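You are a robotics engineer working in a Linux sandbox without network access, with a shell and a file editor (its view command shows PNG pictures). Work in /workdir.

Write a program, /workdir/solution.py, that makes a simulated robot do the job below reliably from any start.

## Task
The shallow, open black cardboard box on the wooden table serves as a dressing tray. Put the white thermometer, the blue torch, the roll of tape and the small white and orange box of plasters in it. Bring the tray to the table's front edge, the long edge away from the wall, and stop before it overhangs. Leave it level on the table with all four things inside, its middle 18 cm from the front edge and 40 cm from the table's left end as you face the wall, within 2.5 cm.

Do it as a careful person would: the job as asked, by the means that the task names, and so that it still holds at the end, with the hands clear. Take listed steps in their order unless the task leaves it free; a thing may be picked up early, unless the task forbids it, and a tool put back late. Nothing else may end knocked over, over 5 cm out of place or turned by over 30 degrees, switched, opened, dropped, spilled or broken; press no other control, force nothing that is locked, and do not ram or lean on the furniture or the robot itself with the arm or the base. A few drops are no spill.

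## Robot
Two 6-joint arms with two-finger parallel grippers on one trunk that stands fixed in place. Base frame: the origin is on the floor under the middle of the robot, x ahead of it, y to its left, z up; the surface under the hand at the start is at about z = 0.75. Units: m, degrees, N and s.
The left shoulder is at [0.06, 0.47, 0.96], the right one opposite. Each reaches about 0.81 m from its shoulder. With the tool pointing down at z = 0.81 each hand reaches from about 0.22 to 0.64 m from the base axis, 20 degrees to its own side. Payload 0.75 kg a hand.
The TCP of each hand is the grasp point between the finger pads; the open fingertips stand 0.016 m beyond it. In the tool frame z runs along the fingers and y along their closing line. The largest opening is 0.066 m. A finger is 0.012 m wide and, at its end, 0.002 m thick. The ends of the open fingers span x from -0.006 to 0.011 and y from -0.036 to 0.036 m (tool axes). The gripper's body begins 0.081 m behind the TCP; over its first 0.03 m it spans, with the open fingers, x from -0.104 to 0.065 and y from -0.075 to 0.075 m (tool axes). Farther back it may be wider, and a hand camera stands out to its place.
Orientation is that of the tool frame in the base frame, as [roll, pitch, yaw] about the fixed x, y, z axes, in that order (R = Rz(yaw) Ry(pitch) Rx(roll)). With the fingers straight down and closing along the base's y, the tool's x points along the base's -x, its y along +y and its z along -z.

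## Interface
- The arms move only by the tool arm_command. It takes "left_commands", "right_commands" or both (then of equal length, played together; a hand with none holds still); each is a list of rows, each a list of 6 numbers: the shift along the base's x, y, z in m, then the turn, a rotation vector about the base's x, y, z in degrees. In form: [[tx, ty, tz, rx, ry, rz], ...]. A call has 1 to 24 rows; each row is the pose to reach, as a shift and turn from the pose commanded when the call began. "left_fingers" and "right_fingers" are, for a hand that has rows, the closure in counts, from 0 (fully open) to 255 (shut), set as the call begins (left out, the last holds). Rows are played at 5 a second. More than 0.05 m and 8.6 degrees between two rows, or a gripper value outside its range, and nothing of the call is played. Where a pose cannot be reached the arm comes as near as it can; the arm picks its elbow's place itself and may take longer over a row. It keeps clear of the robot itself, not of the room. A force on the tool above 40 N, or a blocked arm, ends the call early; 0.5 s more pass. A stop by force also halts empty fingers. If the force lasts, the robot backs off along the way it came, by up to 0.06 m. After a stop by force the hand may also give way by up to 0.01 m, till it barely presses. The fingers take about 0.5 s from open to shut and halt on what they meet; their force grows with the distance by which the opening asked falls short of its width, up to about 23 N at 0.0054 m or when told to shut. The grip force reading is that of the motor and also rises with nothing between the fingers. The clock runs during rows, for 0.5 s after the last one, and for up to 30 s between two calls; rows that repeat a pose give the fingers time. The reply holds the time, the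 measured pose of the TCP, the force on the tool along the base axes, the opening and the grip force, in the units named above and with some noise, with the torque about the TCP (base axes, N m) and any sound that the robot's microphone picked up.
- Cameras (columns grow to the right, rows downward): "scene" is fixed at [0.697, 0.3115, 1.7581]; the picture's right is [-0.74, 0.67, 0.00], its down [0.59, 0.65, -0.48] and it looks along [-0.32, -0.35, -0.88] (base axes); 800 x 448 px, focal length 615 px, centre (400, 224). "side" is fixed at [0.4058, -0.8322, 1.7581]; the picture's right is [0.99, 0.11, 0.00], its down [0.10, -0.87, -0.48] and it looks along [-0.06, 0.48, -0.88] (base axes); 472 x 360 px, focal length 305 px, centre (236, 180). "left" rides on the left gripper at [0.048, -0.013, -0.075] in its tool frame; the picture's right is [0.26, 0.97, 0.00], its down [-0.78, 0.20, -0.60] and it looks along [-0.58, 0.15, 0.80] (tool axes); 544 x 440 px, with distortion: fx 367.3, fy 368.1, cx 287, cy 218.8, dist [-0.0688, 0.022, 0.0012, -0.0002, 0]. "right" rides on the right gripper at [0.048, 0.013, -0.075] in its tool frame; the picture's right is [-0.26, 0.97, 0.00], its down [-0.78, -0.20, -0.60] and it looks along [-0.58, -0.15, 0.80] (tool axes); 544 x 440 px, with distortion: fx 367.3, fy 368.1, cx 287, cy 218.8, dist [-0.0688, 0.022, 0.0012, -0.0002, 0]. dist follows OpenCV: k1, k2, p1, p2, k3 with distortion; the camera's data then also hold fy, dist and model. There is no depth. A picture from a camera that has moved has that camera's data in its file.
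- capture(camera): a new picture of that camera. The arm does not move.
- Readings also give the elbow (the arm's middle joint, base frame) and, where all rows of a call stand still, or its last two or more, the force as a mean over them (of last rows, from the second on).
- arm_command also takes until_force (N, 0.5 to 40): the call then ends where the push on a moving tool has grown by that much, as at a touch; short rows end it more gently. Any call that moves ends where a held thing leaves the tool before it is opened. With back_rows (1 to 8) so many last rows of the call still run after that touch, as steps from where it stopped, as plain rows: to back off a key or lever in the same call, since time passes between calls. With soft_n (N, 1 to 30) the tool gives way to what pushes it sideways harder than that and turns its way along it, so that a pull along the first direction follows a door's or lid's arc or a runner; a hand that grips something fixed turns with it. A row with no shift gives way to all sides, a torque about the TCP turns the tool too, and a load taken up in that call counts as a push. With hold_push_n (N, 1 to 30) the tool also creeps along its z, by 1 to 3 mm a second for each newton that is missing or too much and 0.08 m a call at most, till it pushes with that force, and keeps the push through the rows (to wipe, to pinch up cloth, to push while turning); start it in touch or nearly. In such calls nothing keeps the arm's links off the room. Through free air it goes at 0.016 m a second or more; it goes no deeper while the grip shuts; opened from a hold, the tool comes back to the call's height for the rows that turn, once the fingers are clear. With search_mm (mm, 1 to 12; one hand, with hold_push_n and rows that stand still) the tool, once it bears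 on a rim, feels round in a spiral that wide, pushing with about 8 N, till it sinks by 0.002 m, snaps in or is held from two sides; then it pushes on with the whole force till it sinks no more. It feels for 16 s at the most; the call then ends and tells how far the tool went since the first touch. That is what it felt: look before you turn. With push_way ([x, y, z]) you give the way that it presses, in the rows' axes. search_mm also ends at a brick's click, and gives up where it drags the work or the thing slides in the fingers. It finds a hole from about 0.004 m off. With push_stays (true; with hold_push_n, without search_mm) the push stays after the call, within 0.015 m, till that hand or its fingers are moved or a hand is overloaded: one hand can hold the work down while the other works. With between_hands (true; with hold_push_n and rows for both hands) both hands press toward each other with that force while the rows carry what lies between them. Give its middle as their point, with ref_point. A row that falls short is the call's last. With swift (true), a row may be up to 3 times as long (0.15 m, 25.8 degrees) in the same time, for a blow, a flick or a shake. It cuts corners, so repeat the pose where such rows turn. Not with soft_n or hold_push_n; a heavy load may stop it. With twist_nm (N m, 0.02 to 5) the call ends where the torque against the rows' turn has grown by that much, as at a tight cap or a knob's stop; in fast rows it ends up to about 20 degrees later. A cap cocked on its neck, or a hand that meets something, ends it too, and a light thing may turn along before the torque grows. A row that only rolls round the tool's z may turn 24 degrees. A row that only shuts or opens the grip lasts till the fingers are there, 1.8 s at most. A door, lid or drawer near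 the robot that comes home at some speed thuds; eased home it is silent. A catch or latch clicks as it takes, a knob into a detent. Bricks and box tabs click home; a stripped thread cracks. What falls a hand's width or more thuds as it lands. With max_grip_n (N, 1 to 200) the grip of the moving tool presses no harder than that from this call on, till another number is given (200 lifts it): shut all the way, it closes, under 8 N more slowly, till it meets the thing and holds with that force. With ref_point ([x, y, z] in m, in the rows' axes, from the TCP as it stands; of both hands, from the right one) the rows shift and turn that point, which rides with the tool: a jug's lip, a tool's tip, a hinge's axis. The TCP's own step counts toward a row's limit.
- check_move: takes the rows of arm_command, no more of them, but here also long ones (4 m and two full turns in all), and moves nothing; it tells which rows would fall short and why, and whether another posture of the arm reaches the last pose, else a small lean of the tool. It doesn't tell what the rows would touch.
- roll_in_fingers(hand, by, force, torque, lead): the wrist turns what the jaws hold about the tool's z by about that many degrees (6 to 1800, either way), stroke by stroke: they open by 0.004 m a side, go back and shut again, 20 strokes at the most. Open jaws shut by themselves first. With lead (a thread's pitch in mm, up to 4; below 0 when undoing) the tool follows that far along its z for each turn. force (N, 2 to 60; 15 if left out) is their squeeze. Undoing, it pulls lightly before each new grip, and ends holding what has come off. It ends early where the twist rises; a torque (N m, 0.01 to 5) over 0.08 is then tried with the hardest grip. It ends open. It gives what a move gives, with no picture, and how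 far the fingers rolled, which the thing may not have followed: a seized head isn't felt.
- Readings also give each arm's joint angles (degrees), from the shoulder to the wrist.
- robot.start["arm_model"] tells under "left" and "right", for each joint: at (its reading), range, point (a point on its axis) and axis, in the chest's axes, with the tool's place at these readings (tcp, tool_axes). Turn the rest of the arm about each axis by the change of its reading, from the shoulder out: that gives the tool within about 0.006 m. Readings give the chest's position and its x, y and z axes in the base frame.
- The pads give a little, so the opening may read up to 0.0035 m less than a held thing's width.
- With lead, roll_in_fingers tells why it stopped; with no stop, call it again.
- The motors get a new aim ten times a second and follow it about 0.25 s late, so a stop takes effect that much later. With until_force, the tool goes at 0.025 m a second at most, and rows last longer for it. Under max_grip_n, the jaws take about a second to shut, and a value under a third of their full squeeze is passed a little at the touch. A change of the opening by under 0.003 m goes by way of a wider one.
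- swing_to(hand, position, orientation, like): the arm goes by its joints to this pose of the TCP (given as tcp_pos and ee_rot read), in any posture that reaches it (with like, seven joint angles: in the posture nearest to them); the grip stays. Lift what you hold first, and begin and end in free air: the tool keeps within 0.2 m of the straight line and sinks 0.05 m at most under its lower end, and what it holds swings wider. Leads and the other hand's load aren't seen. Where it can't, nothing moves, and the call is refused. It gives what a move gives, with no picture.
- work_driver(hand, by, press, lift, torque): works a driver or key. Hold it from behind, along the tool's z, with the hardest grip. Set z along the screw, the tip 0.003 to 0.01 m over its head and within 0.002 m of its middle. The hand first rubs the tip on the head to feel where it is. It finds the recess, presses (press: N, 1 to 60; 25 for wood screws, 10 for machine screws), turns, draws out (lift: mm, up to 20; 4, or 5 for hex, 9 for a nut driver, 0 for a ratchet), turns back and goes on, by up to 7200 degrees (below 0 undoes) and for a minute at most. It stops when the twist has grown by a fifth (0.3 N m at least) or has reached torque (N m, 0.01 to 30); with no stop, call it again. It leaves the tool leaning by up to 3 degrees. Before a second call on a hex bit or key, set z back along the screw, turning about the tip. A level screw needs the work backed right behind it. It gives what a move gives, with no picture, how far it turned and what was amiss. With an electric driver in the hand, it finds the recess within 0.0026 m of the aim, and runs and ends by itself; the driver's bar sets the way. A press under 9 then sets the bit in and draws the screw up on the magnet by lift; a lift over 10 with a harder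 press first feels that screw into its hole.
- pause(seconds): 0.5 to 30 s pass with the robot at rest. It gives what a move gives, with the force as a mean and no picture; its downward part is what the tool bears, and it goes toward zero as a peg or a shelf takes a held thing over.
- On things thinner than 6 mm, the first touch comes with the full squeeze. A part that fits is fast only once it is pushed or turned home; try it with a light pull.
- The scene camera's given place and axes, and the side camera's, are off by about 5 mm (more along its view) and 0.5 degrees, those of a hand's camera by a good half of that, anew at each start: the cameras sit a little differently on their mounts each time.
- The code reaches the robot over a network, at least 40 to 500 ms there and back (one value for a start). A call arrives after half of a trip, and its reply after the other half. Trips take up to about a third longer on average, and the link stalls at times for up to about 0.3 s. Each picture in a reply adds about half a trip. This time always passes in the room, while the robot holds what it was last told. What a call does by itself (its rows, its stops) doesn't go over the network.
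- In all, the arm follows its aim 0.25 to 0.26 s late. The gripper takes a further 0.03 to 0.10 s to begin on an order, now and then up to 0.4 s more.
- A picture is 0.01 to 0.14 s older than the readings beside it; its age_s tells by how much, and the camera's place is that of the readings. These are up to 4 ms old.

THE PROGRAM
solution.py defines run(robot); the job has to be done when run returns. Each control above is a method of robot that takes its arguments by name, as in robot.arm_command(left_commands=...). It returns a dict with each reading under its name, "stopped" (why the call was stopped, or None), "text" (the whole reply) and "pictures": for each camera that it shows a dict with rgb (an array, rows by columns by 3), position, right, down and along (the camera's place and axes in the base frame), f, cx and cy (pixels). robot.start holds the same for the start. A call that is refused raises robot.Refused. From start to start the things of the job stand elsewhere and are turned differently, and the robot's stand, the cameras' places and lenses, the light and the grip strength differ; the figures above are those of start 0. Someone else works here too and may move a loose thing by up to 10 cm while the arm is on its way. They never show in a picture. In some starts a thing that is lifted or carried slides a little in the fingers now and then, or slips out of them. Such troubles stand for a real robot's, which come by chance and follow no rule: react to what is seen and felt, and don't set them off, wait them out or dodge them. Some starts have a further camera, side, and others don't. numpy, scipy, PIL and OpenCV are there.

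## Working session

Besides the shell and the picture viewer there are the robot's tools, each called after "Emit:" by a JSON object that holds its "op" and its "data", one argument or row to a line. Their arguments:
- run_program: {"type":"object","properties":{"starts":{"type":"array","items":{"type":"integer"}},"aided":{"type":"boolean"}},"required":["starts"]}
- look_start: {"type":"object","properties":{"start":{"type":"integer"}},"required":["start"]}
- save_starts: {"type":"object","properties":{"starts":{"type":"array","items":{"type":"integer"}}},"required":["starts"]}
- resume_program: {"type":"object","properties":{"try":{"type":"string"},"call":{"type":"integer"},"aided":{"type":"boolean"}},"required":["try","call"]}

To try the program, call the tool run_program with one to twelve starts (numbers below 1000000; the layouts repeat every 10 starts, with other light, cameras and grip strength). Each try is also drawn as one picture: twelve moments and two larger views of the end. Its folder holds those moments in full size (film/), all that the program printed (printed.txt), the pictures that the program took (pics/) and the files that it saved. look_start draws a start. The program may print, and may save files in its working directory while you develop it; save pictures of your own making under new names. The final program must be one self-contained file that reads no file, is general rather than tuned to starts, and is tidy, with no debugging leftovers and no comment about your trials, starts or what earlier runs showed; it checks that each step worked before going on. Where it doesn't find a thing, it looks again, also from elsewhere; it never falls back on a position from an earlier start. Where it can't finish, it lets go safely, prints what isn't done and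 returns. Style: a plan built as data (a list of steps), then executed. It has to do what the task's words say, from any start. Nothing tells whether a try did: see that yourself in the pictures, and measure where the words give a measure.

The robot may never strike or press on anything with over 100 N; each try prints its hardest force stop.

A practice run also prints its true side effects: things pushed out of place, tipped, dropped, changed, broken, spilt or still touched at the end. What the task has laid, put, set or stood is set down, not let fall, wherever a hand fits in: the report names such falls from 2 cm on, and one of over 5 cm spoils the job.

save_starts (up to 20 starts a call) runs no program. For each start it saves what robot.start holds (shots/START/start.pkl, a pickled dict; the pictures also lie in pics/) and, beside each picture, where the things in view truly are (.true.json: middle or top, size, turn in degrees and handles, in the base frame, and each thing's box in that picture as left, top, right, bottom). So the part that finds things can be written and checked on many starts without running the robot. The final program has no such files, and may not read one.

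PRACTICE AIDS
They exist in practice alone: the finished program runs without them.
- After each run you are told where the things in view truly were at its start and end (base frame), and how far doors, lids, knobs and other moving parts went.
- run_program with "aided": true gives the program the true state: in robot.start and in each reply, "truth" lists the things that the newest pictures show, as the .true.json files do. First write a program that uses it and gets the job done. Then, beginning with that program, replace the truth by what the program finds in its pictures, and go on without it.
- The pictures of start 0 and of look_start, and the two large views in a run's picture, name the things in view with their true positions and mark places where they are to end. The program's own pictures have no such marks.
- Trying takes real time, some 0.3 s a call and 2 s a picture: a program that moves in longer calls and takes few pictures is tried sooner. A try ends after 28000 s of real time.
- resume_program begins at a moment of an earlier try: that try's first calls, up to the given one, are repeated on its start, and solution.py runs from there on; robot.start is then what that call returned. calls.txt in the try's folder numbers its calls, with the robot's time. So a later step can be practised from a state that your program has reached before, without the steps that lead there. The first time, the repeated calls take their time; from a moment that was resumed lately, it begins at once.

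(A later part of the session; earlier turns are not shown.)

```bash
cd /workdir && cat src/p7_plan.py src/p4_arms.py src/p5_planner.py
```

```text
# ---------------------------------------------------------------- the plan

@dataclass(eq=False)
class Step:
    """An act and the test that it has worked. Steps of one stage may be done in any order."""
    stage: int
    title: str
    act: Callable
    done: Callable
    arguments: tuple = ()
    tries: int = 4


PLAN = [
    Step(1, "survey the table", Job.survey, lambda job: job.table is not None),
    *(Step(2, f"find the {name}", Job.find, Job.is_found, (name,)) for name in THINGS),
    *(Step(2, f"put the {name} in the tray", Job.load, Job.is_loaded, (name,), tries=9) for name in THINGS),
    Step(3, "bring the tray to its place", Job.bring_tray, lambda job: job.tray_miss < GOAL_TOLERANCE / 2, tries=8),
    Step(4, "take the hands away", Job.withdraw, lambda job: job.finished),
]
MOST_ATTEMPTS = 80


def attempt(robot, title, act, *arguments):
    try:
        act(*arguments)
        return True
    except (Trouble, robot.Refused) as trouble:
        print(f"{title}: {trouble}")
        return False


def run(robot):
    job = Job(robot)
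    failures = dict.fromkeys(PLAN, 0)
    for _ in range(MOST_ATTEMPTS):
        pending = [step for step in PLAN if not step.done(job, *step.arguments)]
        if not pending:
            print("Done: all four things are in the tray, and the tray is at its place.")
            return
        open_steps = [step for step in pending if step.stage == pending[0].stage and failures[step] < step.tries]
        if not open_steps:
            break
        step = min(open_steps, key=lambda step: failures[step] // 3)
        if not attempt(robot, step.title, step.act, job, *step.arguments):
            any(attempt(robot, "let go", job.let_go) for _ in range(3))
        failures[step] = 0 if step.done(job, *step.arguments) else failures[step] + 1
    print("Not done:", "; ".join(step.title for step in PLAN if not step.done(job, *step.arguments)))


# ---------------------------------------------------------------- moving

class Arms:
    """Brings the hands to true poses, works the fingers and takes pictures."""
    ROWS = 20
    STIFFNESS = 4000.0

    def __init__(self, robot):
        self.robot, self.reply = robot, robot.start
        self.models = {hand: ArmModel(hand, robot.start) for hand in HANDS}
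        self.wood = dict.fromkeys(HANDS)
        self.squeezing = dict.fromkeys(HANDS, False)
        self.stops_in_a_row = 0
        self.at_rest = True

    def reading(self, hand):
        return read_pose(self.reply, hand)

    def pose(self, hand):
        return self.models[hand].true_pose(self.reading(hand))

    def opening(self, hand):
        return self.reply[hand + "_gripper_width"]

    def command(self, rows, **options):
        """Plays each hand's rows; False if the friction of a stretched arm cut them short."""
        stretched = any(self.models[hand].span(self.pose(hand).shifted(np.array(shift[:3]))) > ArmModel.EASY_REACH
                        for hand in rows for shift in (rows[hand][0], rows[hand][-1]))
        self.reply = self.robot.arm_command(**{hand + "_commands": rows[hand] for hand in rows}, **options)
        self.at_rest, stopped = False, self.reply["stopped"]
        self.stops_in_a_row = self.stops_in_a_row + 1 if stopped else 0
        if stopped and not (stretched and "force on the tool" in stopped and self.stops_in_a_row < 4):
            raise Trouble(f"a move was stopped ({stopped})")
        return not stopped

    def route(self, hand, goal):
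        """Position, heading and lean now and at the goal, such that the wrist's roll does not pass its stop."""
        model, ends = self.models[hand], []
        for pose in (self.reading(hand), model.reading_for(goal)):
            heading, lean = heading_and_lean(pose)
            bearing = model.bearing(pose.p)
            ends.append(np.r_[pose.p, bearing + wrap(heading - bearing), lean])
        return np.array(ends)

    def move(self, goals, pace=0.03):
        """Straight moves of one or both hands, at pace metres a row.

        Shifts are counted from the measured pose, so each call also takes up what the arm trails behind."""
        for _ in range(12):
            routes = {hand: self.route(hand, goal) for hand, goal in goals.items()}
            count = max(max(np.linalg.norm(way[:3]) / pace, (abs(way[3]) + np.linalg.norm(way[4:])) / min(0.13, 5 * pace))
                        for way in (end - start for start, end in routes.values()))
            rows = {}
            for hand, ends in routes.items():
                states = np.linspace(*ends, int(count) + 2)[1:self.ROWS + 1]
                poses, now = tool_pose(states[:, :3], states[:, 3], states[:, 4:]), self.reading(hand)
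                rows[hand] = np.c_[poses.p - now.p, np.degrees(turn_vector(poses.axes @ now.axes.T))].tolist()
            if not self.command(rows):
                pace /= 2
            elif count < self.ROWS:
                return
        raise Trouble("a hand does not get where it is sent")

    def miss(self, hand, goal):
        """How far the hand is from a pose, with a turn counted over the fingers' length."""
        pose = self.pose(hand)
        return np.linalg.norm(pose.p - goal.p) + 0.05 * np.linalg.norm(turn_vector(pose.axes @ goal.axes.T))

    def settle(self, hand, goal, pace=0.03, within=0.0025):
        for _ in range(5):
            self.move({hand: goal}, pace)
            if self.miss(hand, goal) < within:
                break

    def lower(self, hand, goal):
        """Goes down to a pose in ever smaller steps, no farther than a touch; gives the height still left."""
        pushes = []
        for height in (*np.arange(0.125, 0.03, -0.01), 0.026, 0.019, 0.013, 0.008, 0.004, 0.002, 0.0):
            if height > self.pose(hand).p[2] - goal.p[2] - 0.001:
                continue
            self.move({hand: goal.shifted(height * UP)}, 0.006)
            push, left = self.reply[hand + "_wrist_force"][2], self.pose(hand).p[2] - goal.p[2]
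            excess = push - max(*pushes, 4.0) if pushes else push - 12.0
            if excess > (6.0 if height else 2.0) and left > height + 0.0005:
                self.command({hand: [[0, 0, (push - 2.0) / self.STIFFNESS, 0, 0, 0]]})
                return left
            pushes.append(push)
        return self.pose(hand).p[2] - goal.p[2]

    def rise(self, hand, z=CLEAR_Z + 0.025, pace=0.015, aside=0.0):
        """Up to a height of the TCP, if the hand is lower; straight up, or slanting by a level shift."""
        goal = self.models[hand].above(self.pose(hand).shifted(aside), z)
        for _ in range(3):
            if self.pose(hand).p[2] < z - 0.008:
                self.move({hand: goal}, pace)

    def set_fingers(self, hand, opening, force=20):
        """Opens the fingers so far, or with an opening of nil shuts them on a thing with that force."""
        counts = round(255 * (1 - np.clip(opening / WIDEST, 0, 1)))
        self.squeezing[hand] = not opening
        while not self.command({hand: [[0.0] * 6] * (3 if opening else 8)}, max_grip_n=force, **{hand + "_fingers": counts}):
            pass

    def wait(self, seconds):
        self.reply, self.at_rest = self.robot.pause(seconds=seconds), True

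    def view(self, hand):
        if not self.at_rest:
            self.wait(0.8)
        picture = self.robot.capture(camera=hand)["pictures"][hand]
        view = View(picture, self.reading(hand), self.models[hand], fingers_at(self.opening(hand)), self.wood[hand])
        self.wood[hand] = view.wood
        return view


# ---------------------------------------------------------------- choosing poses

@dataclass
class Solid:
    """An upright block with rounded corners to keep a margin from; a hollow one is all that lies round it."""
    pose: Pose
    half: np.ndarray
    top: float
    margin: float = 0.015
    rounding: float = 0.0
    hollow: bool = False

    def distance(self, points):
        local = np.abs(self.pose.to_inner(points))
        level = corner_distance(local[..., 0] - self.half[0], local[..., 1] - self.half[1]) - self.rounding
        return corner_distance(-level if self.hollow else level, points[..., 2] - self.top)


def solid_of(item, margin=0.012):
    rounding = item.shape.high[0] * item.shape.round
    return Solid(item.pose, item.shape.high[:2] - rounding, item.floor + item.shape.high[2], margin, rounding)


def tray_walls(tray):
    return Solid(tray.pose, np.array(TRAY_SIZE[:2]) / 2 - TRAY_WALL, RIM_Z, hollow=True)


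STAND_SOLID = Solid(Pose(np.mean(STAND, 1), np.eye(3)), np.ptp(STAND, axis=1)[:2] / 2, STAND[2][1])


def tightness(gap, margin):
    """A cost that is nil at the wanted margin and 5 at a touch."""
    lack = np.maximum(1 - gap / margin, 0)
    return lack ** 2 + 4 * lack ** 4


def crowding(solids, points):
    return sum(tightness(solid.distance(points).min(-1), solid.margin) for solid in solids)


def cheapest(cost, bounds, rng):
    """A random search that goes on refining its best candidates; gives the best one and its cost."""
    low, high = np.array(bounds, float).T
    choices = rng.uniform(low, high, (2000, len(low)))
    costs = cost(choices)
    for keep, spread in zip(np.geomspace(70, 5, 36).astype(int), np.geomspace(0.25, 0.008, 36)):
        parents = choices[costs.argsort()[:keep]]
        size = (400 // keep + 2, *parents.shape)
        steps = rng.normal(0, spread * (high - low), size) * (rng.random(size) < 0.4)
        steps[0] = 0
        brood = np.clip(parents + steps, low, high)
        brood_costs = cost(brood.reshape(-1, len(low))).reshape(size[:2])
        choices, costs = brood[brood_costs.argmin(0), np.arange(keep)], brood_costs.min(0)
    return choices[costs.argmin()], costs.min()


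def fingertips_at(p, heading, pitch, roll=0.0, opening=0.0):
    """The tool pose whose fingertips reach down to p; it leans in the plane of the pads and across it."""
    axes = tool_pose(p, heading, (turn_z(heading) @ vector(pitch, roll, 0)[..., None])[..., 0]).axes
    return Pose(p + vector(0, 0, 0.008 * np.abs(np.sin(pitch)) + opening / 2 * np.abs(np.sin(roll))) - axes @ FINGERTIPS, axes)


@dataclass
class Grip:
    """How a thing may be held: its width, the squeeze, and where along it and how high the fingertips go."""
    width: float
    force: float
    along: tuple
    height: tuple
    tilt: float


GRIPS = {
    ("thermometer", "lying"): Grip(0.020, 15, (-0.035, 0.0), (-0.002, -0.002), 0.35),
    ("thermometer", "on edge"): Grip(0.010, 15, (-0.028, 0.0), (0.0, 0.003), 0.35),
    ("torch", "lying"): Grip(0.030, 20, (-0.018, 0.012), (0.0, 0.003), 0.35),
    ("tape", "lying"): Grip(0.036, 15, (0.0, 0.0), (0.004, 0.010), 0.3),
    ("tape", "on edge"): Grip(0.036, 15, (0.0, 0.0), (0.004, 0.007), 0.3),
    ("plasters", "standing"): Grip(0.024, 15, (-0.012, 0.012), (0.045, 0.084), 0.04),
    ("plasters", "on edge"): Grip(0.024, 15, (-0.02, 0.02), (0.015, 0.04), 0.04),
}


@dataclass
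class Zone:
    """Where a thing may be set down, what stands there, and a cost for each point in it."""
    pose: Pose
    half: tuple
    solids: list
    preference: Callable


@dataclass
class Transfer:
    """A way to move a thing: the tool's pose on it, the openings to take and to leave it, and where it lands."""
    hand: str
    hold: Pose
    openings: np.ndarray
    landing: Pose
    choice: np.ndarray
    cost: float


def plan_transfer(model, item, neighbours, zone, rng, under_way=None):
    """Chooses grip and landing together; with a transfer under way, only the landing."""
    grip, shape = GRIPS[item.name, item.rest], item.shape
    body = shape.edge[np.unique(np.round(shape.edge / 0.009), axis=0, return_index=True)[1]]
    body = np.vstack([body[body[:, 2] < 0.02], shape.corners[ConvexHull(shape.corners).vertices]])
    centre = shape.high[2] / 2 * UP

    def poses(choices):
        along, height, heading, pitch, roll, gap, slack, x, y, yaw, tilt_x, tilt_y, lift = choices.T
        heading = heading if shape.round else np.round(heading / np.pi) * np.pi
        hold = fingertips_at(vector(along, 0, height), heading, pitch, roll, grip.width + 2 * gap)
        landing = Pose(vector(x, y, 0), turn(vector(tilt_x, tilt_y, 0)) @ turn_z(yaw))
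        thing, hand = landing.to_outer(body), (landing @ hold).to_outer(gripper_at(model.hand, grip.width + 2 * slack))
        up = vector(0, 0, lift - np.minimum(thing[..., 2].min(1), hand[..., 2].min(1)))
        room_needed = np.concatenate([thing * [1, 1, 0], hand + up[:, None]], 1)
        return hold, zone.pose @ landing.shifted(up), zone.pose.to_outer(room_needed)

    def cost(choices):
        along, height, _, pitch, roll, gap, slack, _, _, _, tilt_x, tilt_y, lift = choices.T
        hold, landing, room_needed = poses(choices)
        take, leave = item.pose @ hold, landing @ hold
        fall = landing.to_outer(centre[None])[:, 0, 2] - zone.pose.p[2] - centre[2]
        total = (model.strain(leave) + model.strain(leave.shifted(vector(0, 0, OVER_RIM - lift)))
                 + crowding(zone.solids, room_needed) + zone.preference(landing.p) + (fall / 0.014) ** 2
                 + (tilt_x ** 2 + tilt_y ** 2) / grip.tilt ** 2 + tightness(slack, 0.004 + shape.high[2] / 8))
        if under_way:
            return total
        return (total + model.strain(take) + model.strain(take.shifted(OVER_RIM * UP)) + tightness(gap, 0.015)
                + crowding(neighbours, take.to_outer(gripper_at(model.hand, grip.width + 2 * gap)))
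                + 1.5 * pitch ** 2 + 3 * np.abs(roll) / grip.tilt
                + ((along - shape.balance) / 0.015) ** 2 + (4 * (height - grip.height[0]) / shape.high[2]) ** 4)

    tilts = -grip.tilt, grip.tilt
    taking = [grip.along, grip.height, (-1.5 * np.pi, 1.5 * np.pi), (-0.6, 0.6), 0.7 * np.array(tilts), (0.005, 0.015)]
    if under_way:
        taking = [(value, value) for value in under_way.choice[:len(taking)]]
    leaving = [(0.003, 0.015), *((-half, half) for half in zone.half), (-4, 4), tilts, tilts, (0, 0.035)]
    choice, total = cheapest(cost, taking + leaving, rng)
    hold, landing, _ = poses(choice[None])
    return Transfer(model.hand, hold[0], grip.width + 2 * choice[5:7], landing[0], choice, total)


EDGE_MARGIN = 0.12


def way_inward(item, table):
    """The shift that would take a thing well away from the table's edges."""
    local, room = table.pose.to_inner(item.pose.p[None])[0, :2], np.array(TABLE_SIZE) / 2 - EDGE_MARGIN
    return table.pose.axes[:, :2] @ (np.clip(local, -room, room) - local)


def plan_shift(model, item, transfer, way, table, solids):
    """As much of a level shift as a gripped thing has room and reach for, short of the table's edge."""
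    pose, shifts = item.pose @ transfer.hold, np.linspace(0, 1, 13)[:, None] * way
    points = np.vstack([item.pose.to_outer(item.shape.edge), pose.to_outer(gripper_at(model.hand, transfer.openings[0]))])
    gaps = np.array([*(solid.distance(points + shifts[:, None]).min(-1) for solid in solids),
                     -table.overhang(item.pose.p + shifts) - item.shape.high[0] / 2])
    strains = model.strain(pose.shifted(shifts + OVER_RIM * UP))
    free = (gaps >= np.minimum(gaps[:, :1], 0.03)).all(0) & (strains < strains[0] + 0.4)
    return shifts[np.cumprod(free).sum() - 1]


PINCH_OPENING = 0.028


def plan_pull(model, tray, way, solids, rng):
    """A pinch on a wall of the tray from which it can be slid along way: cost, hand, pose, and the part of the way."""
    def pinches(choices):
        wall, flip, along, pitch, _ = choices.T
        wall = wall.astype(int)
        normal, halves = wall * np.pi / 2, np.array(TRAY_SIZE[:2]) / 2
        point = ((halves[wall % 2] - TRAY_WALL / 2)[:, None] * toward(normal) + (TRAY_SIZE[2] - 0.028) * UP
                 + (along * (halves[1 - wall % 2] - 0.04))[:, None] * toward(normal + np.pi / 2))
        return tray.pose @ fingertips_at(point, normal + np.sign(flip) * np.pi / 2, pitch)

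    def cost(choices):
        pitch, part = choices.T[3:]
        pinch = pinches(choices)
        lever = pinch.p - tray.pose.p
        return (model.strain(pinch.shifted(0.05 * UP)) + model.strain(pinch.shifted(part[:, None] * way + 0.05 * UP))
                + crowding(solids, pinch.to_outer(gripper_at(model.hand, PINCH_OPENING))) + 2 * pitch ** 2
                + (np.cross(lever, unit(way))[:, 2] / 0.07) ** 2 - 3 * dot(lever, unit(way)) + 8 * (1 - part))

    choice, total = cheapest(cost, [(0, 3.99), (-1, 1), (-1, 1), (-0.5, 0.5), (0.3, 1)], rng)
    return total, model.hand, pinches(choice[None])[0], choice[4] * way


def plan_look(model, item, solids, distance, heading=None):
    """A pose from which the hand's camera sees a thing between the open fingers: cost and pose."""
    leans = np.linspace(-0.5, 0.5, 9)
    headings, lean_x, lean_y = (grid.ravel() for grid in np.meshgrid(np.arange(24) * np.pi / 12, leans, leans))
    poses = tool_pose(item.middle, headings, vector(lean_x, lean_y, 0))
    poses = poses.shifted(poses.axes @ [0.42 * distance - 0.006, 0, -0.92 * distance])
    poses = poses.shifted(vector(0, 0, np.maximum(CLEAR_Z + 0.025 - poses.p[:, 2], 0)))
    targets = item.pose.to_outer(block(*(item.shape.high - item.shape.low))) * 0.8 + 0.2 * item.middle
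    sight = poses.to_outer(np.array([[0.048, 0, -0.075]])) - targets
    rays = targets + np.linspace(0.05, 0.5, 10)[:, None, None, None] * sight
    hidden = np.any([solid.distance(rays) < 0 for solid in solids], (0, 1)).mean(1)
    costs = 4 * model.strain(poses) + 3 * hidden + 2 * (lean_x ** 2 + lean_y ** 2)
    costs += 0.15 * np.abs(wrap(headings - (model.bearing(item.middle) if heading is None else heading)))
    return costs.min(), poses[costs.argmin()]
```

```bash
cd /workdir && cat src/p1_geometry.py src/p2_shapes.py
```

```text
"""Load the dressing tray with four things, then slide it to its place near the table's front edge.

The hand cameras do all the seeing. Outline models of the table, the tray and the things are fitted
to their pictures, which also corrects the arms' readings. Grips and resting places are chosen by a
search over a model of the gripper, and every step is checked before the next one begins.
"""
import itertools
from dataclasses import dataclass, replace
from typing import Callable

import cv2
import numpy as np
from scipy.spatial import ConvexHull
from scipy.spatial.transform import Rotation

HANDS = ("left", "right")
SIDE = {"left": 1.0, "right": -1.0}
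UP = np.array([0.0, 0.0, 1.0])

TABLE_Z = 0.75
TABLE_SIZE = (0.7, 1.2)
TRAY_SIZE = (0.26, 0.15, 0.085)
TRAY_WALL = 0.003
TRAY_FLOOR_Z = TABLE_Z + 0.004
RIM_Z = TABLE_Z + TRAY_SIZE[2]
STAND = ((-0.25, 0.182), (-0.6, 0.6), (0.783, 0.834))
WORK_AREA = ((0.19, 0.72), (-0.6, 0.5))
CLEAR_Z = TABLE_Z + 0.13
HANGING_CLEAR_Z = CLEAR_Z + 0.1
OVER_RIM = RIM_Z - TRAY_FLOOR_Z + 0.012

GOAL_FROM_FRONT = 0.18
GOAL_FROM_LEFT = 0.40
GOAL_TOLERANCE = 0.025


class Trouble(Exception):
    """A step cannot go on as planned."""


# ---------------------------------------------------------------- geometry

def unit(v):
    return v / np.maximum(np.linalg.norm(v, axis=-1, keepdims=True), 1e-9)


def dot(a, b):
    return (a * b).sum(-1)


def wrap(angle, period=2 * np.pi):
    return (angle + period / 2) % period - period / 2


def ramp(value, zero, one):
    return np.clip((value - zero) / (one - zero), 0.0, 1.0)


def vector(x, y, z):
    return np.stack(np.broadcast_arrays(x, y, z), -1).astype(float)


def turn(rotvec):
    return Rotation.from_rotvec(rotvec).as_matrix()


def turn_z(angle):
    return turn(vector(0, 0, angle))


def turn_vector(axes):
    return Rotation.from_matrix(axes).as_rotvec()


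@dataclass
class Pose:
    """A position and axes (as columns); both may have a leading axis of candidates."""
    p: np.ndarray
    axes: np.ndarray

    def __matmul__(self, other):
        return Pose(self.p + (self.axes @ other.p[..., None])[..., 0], self.axes @ other.axes)

    def __getitem__(self, index):
        return Pose(self.p[index], self.axes[index])

    def inverse(self):
        back = np.swapaxes(self.axes, -1, -2)
        return Pose(-(back @ self.p[..., None])[..., 0], back)

    def to_outer(self, points):
        return points @ np.swapaxes(self.axes, -1, -2) + self.p[..., None, :]

    def to_inner(self, points):
        return (points - self.p[..., None, :]) @ self.axes

    def shifted(self, by):
        return Pose(self.p + by, self.axes)

    def nudged(self, error, pivot):
        """The pose after a small shift and turn (six numbers) about a pivot."""
        spin = turn(error[3:])
        return Pose(pivot + spin @ (self.p - pivot) + error[:3], spin @ self.axes)


FINGERS_DOWN = np.diag([-1.0, 1.0, -1.0])


def tool_pose(p, heading, lean=(0.0, 0.0)):
    """The hand camera faces along heading; the fingers lean from straight down by the level vector lean."""
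    lean = np.asarray(lean, float)
    return Pose(np.asarray(p, float), turn(vector(lean[..., 1], -lean[..., 0], 0)) @ turn_z(heading) @ FINGERS_DOWN)


def heading_and_lean(pose):
    fingers = pose.axes[..., 2]
    lean = unit(fingers[..., :2]) * np.arccos(np.clip(-fingers[..., 2:], -1, 1))
    upright = turn(vector(-lean[..., 1], lean[..., 0], 0)) @ pose.axes
    return np.arctan2(-upright[..., 1, 0], -upright[..., 0, 0]), lean


def toward(angle):
    return vector(np.cos(angle), np.sin(angle), 0)


def corner_distance(a, b):
    """Signed distance from a square corner, given the signed distances from its two faces."""
    return np.sqrt(np.maximum(a, 0) ** 2 + np.maximum(b, 0) ** 2) + np.minimum(np.maximum(a, b), 0)


class ArmModel:
    """An arm's reach, and the error of its readings: joint offsets, a shift and the camera's seat.

    A long reach is avoided, since with a nearly straight elbow the joints' friction reads as a large force."""
    REACH = (0.2, 0.594)
    EASY_REACH = 0.55
    WRIST_BEND = np.radians([20, 121])
    WRIST_ROLL = np.radians(160)
    SPREAD = np.r_[np.radians([1.2, 0.6, 0.6, 3, 2.5, 2.5]), [0.004] * 3, [0.002] * 3, np.radians([0.3] * 3)]

    def __init__(self, hand, start):
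        self.hand, model = hand, start["arm_model"][hand]
        shoulder, elbow, wrist = np.array(model["point"])[[1, 3, 5]]
        self.shoulder = shoulder + start["chest position"]
        self.upper, self.fore, self.palm = np.linalg.norm([elbow - shoulder, wrist - elbow, model["tcp"] - wrist], axis=1)
        self.offsets = np.zeros(len(self.SPREAD))
        self.usual = self.jacobian(tool_pose([0.35, 0.15 * SIDE[hand], 0.9], 0.0))[:3]

    def links(self, pose):
        """Elbow, wrist, the axis of the elbow, and the axis of the wrist's hinge."""
        wrist = pose.p - self.palm * pose.axes[..., 2]
        line = wrist - self.shoulder
        span = np.linalg.norm(line, axis=-1, keepdims=True)
        across = unit(np.cross(UP, line))
        cos = np.clip((self.upper ** 2 + span ** 2 - self.fore ** 2) / (2 * self.upper * span), -1, 1)
        elbow = self.shoulder + self.upper * (cos * line + np.sqrt(1 - cos ** 2) * np.cross(line, across)) / span
        return elbow, wrist, across, unit(np.cross(wrist - elbow, pose.axes[..., 2]))

    def stretch(self, pose):
        """The line from the shoulder to the wrist that a true pose calls for."""
        return self.links(pose)[1] - self.shoulder - self.offsets[6:9] + self.usual @ self.offsets[:6]

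    def span(self, pose):
        return np.linalg.norm(self.stretch(pose), axis=-1)

    def strain(self, pose):
        """A cost that grows with the reach, and by one for every 3 mm beyond the arm's range."""
        (elbow, wrist, _, hinge), span = self.links(pose), self.span(pose)
        bend = np.arccos(np.clip(dot(unit(wrist - elbow), pose.axes[..., 2]), -1, 1))
        roll = np.maximum(np.arccos(np.clip(dot(hinge, pose.axes[..., 1]), -1, 1)),
                          np.abs(wrap(heading_and_lean(pose)[0] - self.bearing(pose.p))))
        beyond = (np.abs(span - np.clip(span, *self.REACH)) + 0.1 * np.abs(bend - np.clip(bend, *self.WRIST_BEND))
                  + 0.1 * np.maximum(roll - self.WRIST_ROLL, 0))
        return beyond / 0.003 + 1.2 * np.exp(np.minimum(span - self.REACH[1], 0) / 0.016)

    def above(self, pose, z):
        """The pose lifted to a height, and drawn in so that the arm stretches no farther than to clear the rim."""
        rise = z - pose.p[2]
        reach = np.clip(self.span(pose.shifted(min(rise, OVER_RIM) * UP)), self.EASY_REACH, self.REACH[1])
        line = self.stretch(pose.shifted(rise * UP))
        excess = np.hypot(*line[:2]) - np.sqrt(max(reach ** 2 - line[2] ** 2, 0))
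        return pose.shifted(rise * UP - max(excess, 0) * unit(line * [1, 1, 0]))

    def bearing(self, p):
        return np.arctan2(p[..., 1] - self.shoulder[1], p[..., 0] - self.shoulder[0])

    def jacobian(self, pose):
        elbow, wrist, across, hinge = self.links(pose)
        axes = np.array([UP, across, across, unit(wrist - elbow), hinge, pose.axes[:, 2]])
        points = np.array([self.shoulder, self.shoulder, elbow, wrist, wrist, wrist])
        return np.vstack([np.cross(axes, pose.p - points).T, axes.T])

    def error_matrix(self, pose):
        """From the offsets to the hand camera's error, as a shift and a turn about the TCP."""
        matrix = np.zeros((6, len(self.SPREAD)))
        matrix[:, :6] = self.jacobian(pose)
        matrix[:3, :6] -= self.usual
        matrix[:3, 6:9] = np.eye(3)
        matrix[:3, 9:12] = matrix[3:, 12:] = pose.axes
        return matrix

    def tool_error(self, pose):
        return self.error_matrix(pose)[:, :9] @ self.offsets[:9]

    def true_pose(self, reading):
        return reading.nudged(self.tool_error(reading), reading.p)

    def reading_for(self, pose):
        reading = pose
        for _ in range(3):
            reading = pose.nudged(-self.tool_error(reading), pose.p)
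        return reading


def read_pose(reply, hand):
    return Pose(np.array(reply[hand + "_tcp_pos"], float),
                Rotation.from_euler("xyz", reply[hand + "_ee_rot"], degrees=True).as_matrix())


# ---------------------------------------------------------------- shapes

PRINT_SHARE = 0.12


def slab(xs, widths, zs):
    return np.array([(x, side * w / 2, z) for x, w in zip(xs, widths) for side in (-1, 1) for z in zs])


def block(length, width, height):
    return slab((-length / 2, length / 2), (width, width), (0, height))


def rod(xs, radii):
    """A round piece that lies along x."""
    around = np.arange(16) * np.pi / 8
    return np.vstack([vector(x, r * np.cos(around), r + r * np.sin(around)) for x, r in zip(xs, radii)])


def on_edge(parts, half_width):
    """Parts rolled a quarter turn about x."""
    half_height = np.vstack([corners for _, corners, _ in parts])[:, 2].mean()
    return [(colour, corners[:, [0, 2, 1]] + [0, -half_height, half_width], share) for colour, corners, share in parts]


class Shape:
    """One way in which a thing can rest: convex parts with colours, the origin under its middle.

    Each probe is a colour, points of the thing, and the share of them that should show that colour.
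    A carton is known by its bright top and its print, since its sides lie in the shade."""

    def __init__(self, parts, spacing, period=np.pi, carton=None):
        self.period, self.round = period, period < 1
        self.corners = np.vstack([corners for _, corners, _ in parts])
        self.low, self.high = self.corners.min(0), self.corners.max(0)
        self.hulls = [ConvexHull(corners) for _, corners, _ in parts]
        self.balance = np.average([hull.points[:, 0].mean() for hull in self.hulls], weights=[hull.volume for hull in self.hulls])
        self.edge, self.tangent, left, right = self.sample_edges(spacing)
        self.dark_edge = np.any([(self.depth(hull, self.edge) > -0.001) & (colour == "dark")
                                 for (colour, _, _), hull in zip(parts, self.hulls)], 0)
        self.faces = np.array([left, right])
        self.bright_edge = (self.faces[..., 2].max(0) > 0.99) & bool(carton)
        self.outward = np.where(self.bright_edge[:, None], (left + right) * [1, 1, 0], left + right)
        rng = np.random.default_rng(0)
        inner = {}
        for (colour, _, share), hull in zip(parts, self.hulls):
            points = rng.uniform(hull.min_bound, hull.max_bound, (600, 3))
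            inner.setdefault((colour, share), []).extend(points[self.depth(hull, points) > 0.0005])
        self.probes = [(colour, rng.permutation(points)[:40], share) for (colour, share), points in inner.items() if share]
        if carton:
            top = self.probes[0][1] * [1, 1, 0] + self.high * UP
            self.probes += [("white", top, 0.7), ("pink", top, PRINT_SHARE)][:1 + (carton == "print up")]
        sideways = unit(self.outward * [1, 1, 0])
        outer = rng.permutation((self.edge + spacing * sideways)[sideways.any(1)])[:60]
        self.probes.append(("ground", outer, np.interp(self.high[2], (0.01, 0.03, 0.1), (0.9, 0.6, 0.5))))

    @staticmethod
    def depth(hull, points):
        return -(points @ hull.equations[:, :3].T + hull.equations[:, 3]).max(-1)

    def sample_edges(self, spacing):
        rows = []
        for hull in self.hulls:
            others = [other for other in self.hulls if other is not hull]
            for face, corner in itertools.product(range(len(hull.simplices)), range(3)):
                beside = hull.neighbors[face, corner]
                normals = hull.equations[[face, beside], :3]
                if beside < face or normals[0] @ normals[1] > 0.9999:
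                    continue
                a, b = hull.points[np.delete(hull.simplices[face], corner)]
                count = max(1, round(np.linalg.norm(b - a) / spacing))
                ends = normals[np.abs(normals[:, 0]) > 0.99]
                for share in (np.arange(count) + 0.5) / count:
                    point = a + share * (b - a)
                    if not any((self.depth(other, point + 0.002 * ends) > -0.0015).any() for other in others):
                        rows.append([point, unit(b - a), *normals])
        return np.array(rows).transpose(1, 0, 2)


THERMOMETER = [("white", slab((-0.0645, 0.004), (0.018, 0.02), (0.001, 0.009)), 0.8),
               ("white", slab((0.004, 0.028), (0.02, 0.009), (0.001, 0.009)), 0.8),
               ("blue", slab((0.028, 0.0645), (0.006, 0.003), (0.003, 0.007)), 0.3)]
SHAPES = {
    "table": {"level": Shape([("ground", block(*TABLE_SIZE, 0.02) - [0, 0, 0.02], 0.5)], 0.015)},
    "tray": {"level": Shape([("dark", block(*TRAY_SIZE), 0.8)], 0.009)},
    "thermometer": {"lying": Shape(THERMOMETER, 0.004, 2 * np.pi),
                    "on edge": Shape(on_edge(THERMOMETER, 0.01), 0.004, 2 * np.pi)},
    "torch": {"lying": Shape([
        ("blue", rod((0.036, 0.065), (0.018, 0.018)) + [0, 0, 0.0005], 0.7),
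        ("blue", rod((0.02, 0.036), (0.015, 0.018)) + [0, 0, 0.0012], 0.7),
        ("blue", rod((-0.018, 0.02), (0.015, 0.015)) + [0, 0, 0.002], 0.7),
        ("dark", rod((-0.056, -0.018), (0.015, 0.015)) + [0, 0, 0.0007], 0.5),
        ("blue", rod((-0.065, -0.056), (0.015, 0.015)), 0.7)], 0.006, 2 * np.pi)},
    "tape": {
        "lying": Shape([("pink", (rod((0, 0.024), (0.018, 0.018)) - [0, 0, 0.018])[:, [1, 2, 0]], 0.4)], 0.004, 0.1),
        "on edge": Shape([("pink", rod((-0.012, 0.012), (0.018, 0.018)), 0.6)], 0.004)},
    "plasters": {
        "standing": Shape([("solid", block(0.070, 0.024, 0.104), 0.85)], 0.006, carton="print up"),
        "on edge": Shape([("solid", block(0.104, 0.024, 0.070), 0.85)], 0.006, carton="plain"),
        "lying": Shape([("solid", block(0.104, 0.070, 0.024), 0.85)], 0.006, carton="plain")},
}


@dataclass(eq=False)
class Item:
    """Where a thing rests, and how."""
    name: str
    rest: str
    place: np.ndarray
    floor: float = TABLE_Z

    @property
    def shape(self):
        return SHAPES[self.name][self.rest]

    @property
    def pose(self):
        return Pose(vector(*self.place[:2], self.floor), turn_z(self.place[2]))

    @property
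    def middle(self):
        return vector(*self.place[:2], self.floor + self.shape.high[2] / 2)

    @property
    def in_tray(self):
        return self.floor > TABLE_Z

    def overhang(self, points):
        """How far points lie outside the thing's rectangle as seen from above; negative within it."""
        return (np.abs(self.pose.to_inner(points)[..., :2]) - self.shape.high[:2]).max(-1)


def finger_points():
    """One finger in the tool frame, with its pad at y = 0."""
    depths, *profile = np.array([(-0.016, -0.005, 0.010, 0.003), (0.032, -0.021, 0.021, 0.030),
                                 (0.054, -0.029, 0.033, 0.032), (0.081, -0.022, 0.025, 0.032)]).T
    steps = np.r_[np.linspace(-0.016, 0.032, 6), 0.043, 0.054, 0.067, 0.081]
    back, front, thickness = (np.interp(steps, depths, values) for values in profile)
    return np.vstack([vector(x, y, -steps) for x in (back, front) for y in (0, thickness)])


def palm_points(hand):
    """The underside of the fingers' rail and of the cameras, in the tool frame."""
    rail = itertools.product(np.linspace(-0.025, 0.033, 4), np.linspace(-0.075, 0.075, 13), [-0.081])
    ends = itertools.product((-0.025, 0.004, 0.033), (-0.075, 0.075), (-0.096, -0.112))
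    small = [(x, -SIDE[hand] * y, z) for x, z in ((0.048, -0.075), (0.063, -0.085)) for y in (0.002, 0.024)]
    large = [(x, y, z) for x, z in ((-0.06, -0.118), (-0.082, -0.107), (-0.104, -0.096), (-0.122, -0.122))
             for y in (-0.024, 0, 0.024)]
    return np.array([*rail, *ends, *small, *large])


FINGER = finger_points()
PALM = {hand: palm_points(hand) for hand in HANDS}
FINGERTIPS = np.array([0.0025, 0.0, 0.016])
WIDEST = 0.066


def fingers_at(opening):
    finger = FINGER + vector(0, np.asarray(opening)[..., None] / 2, 0)
    return finger, finger * [1, -1, 1]


def gripper_at(hand, opening):
    palm = np.broadcast_to(PALM[hand], (*np.shape(opening), *PALM[hand].shape))
    return np.concatenate([*fingers_at(opening), palm], -2)
```

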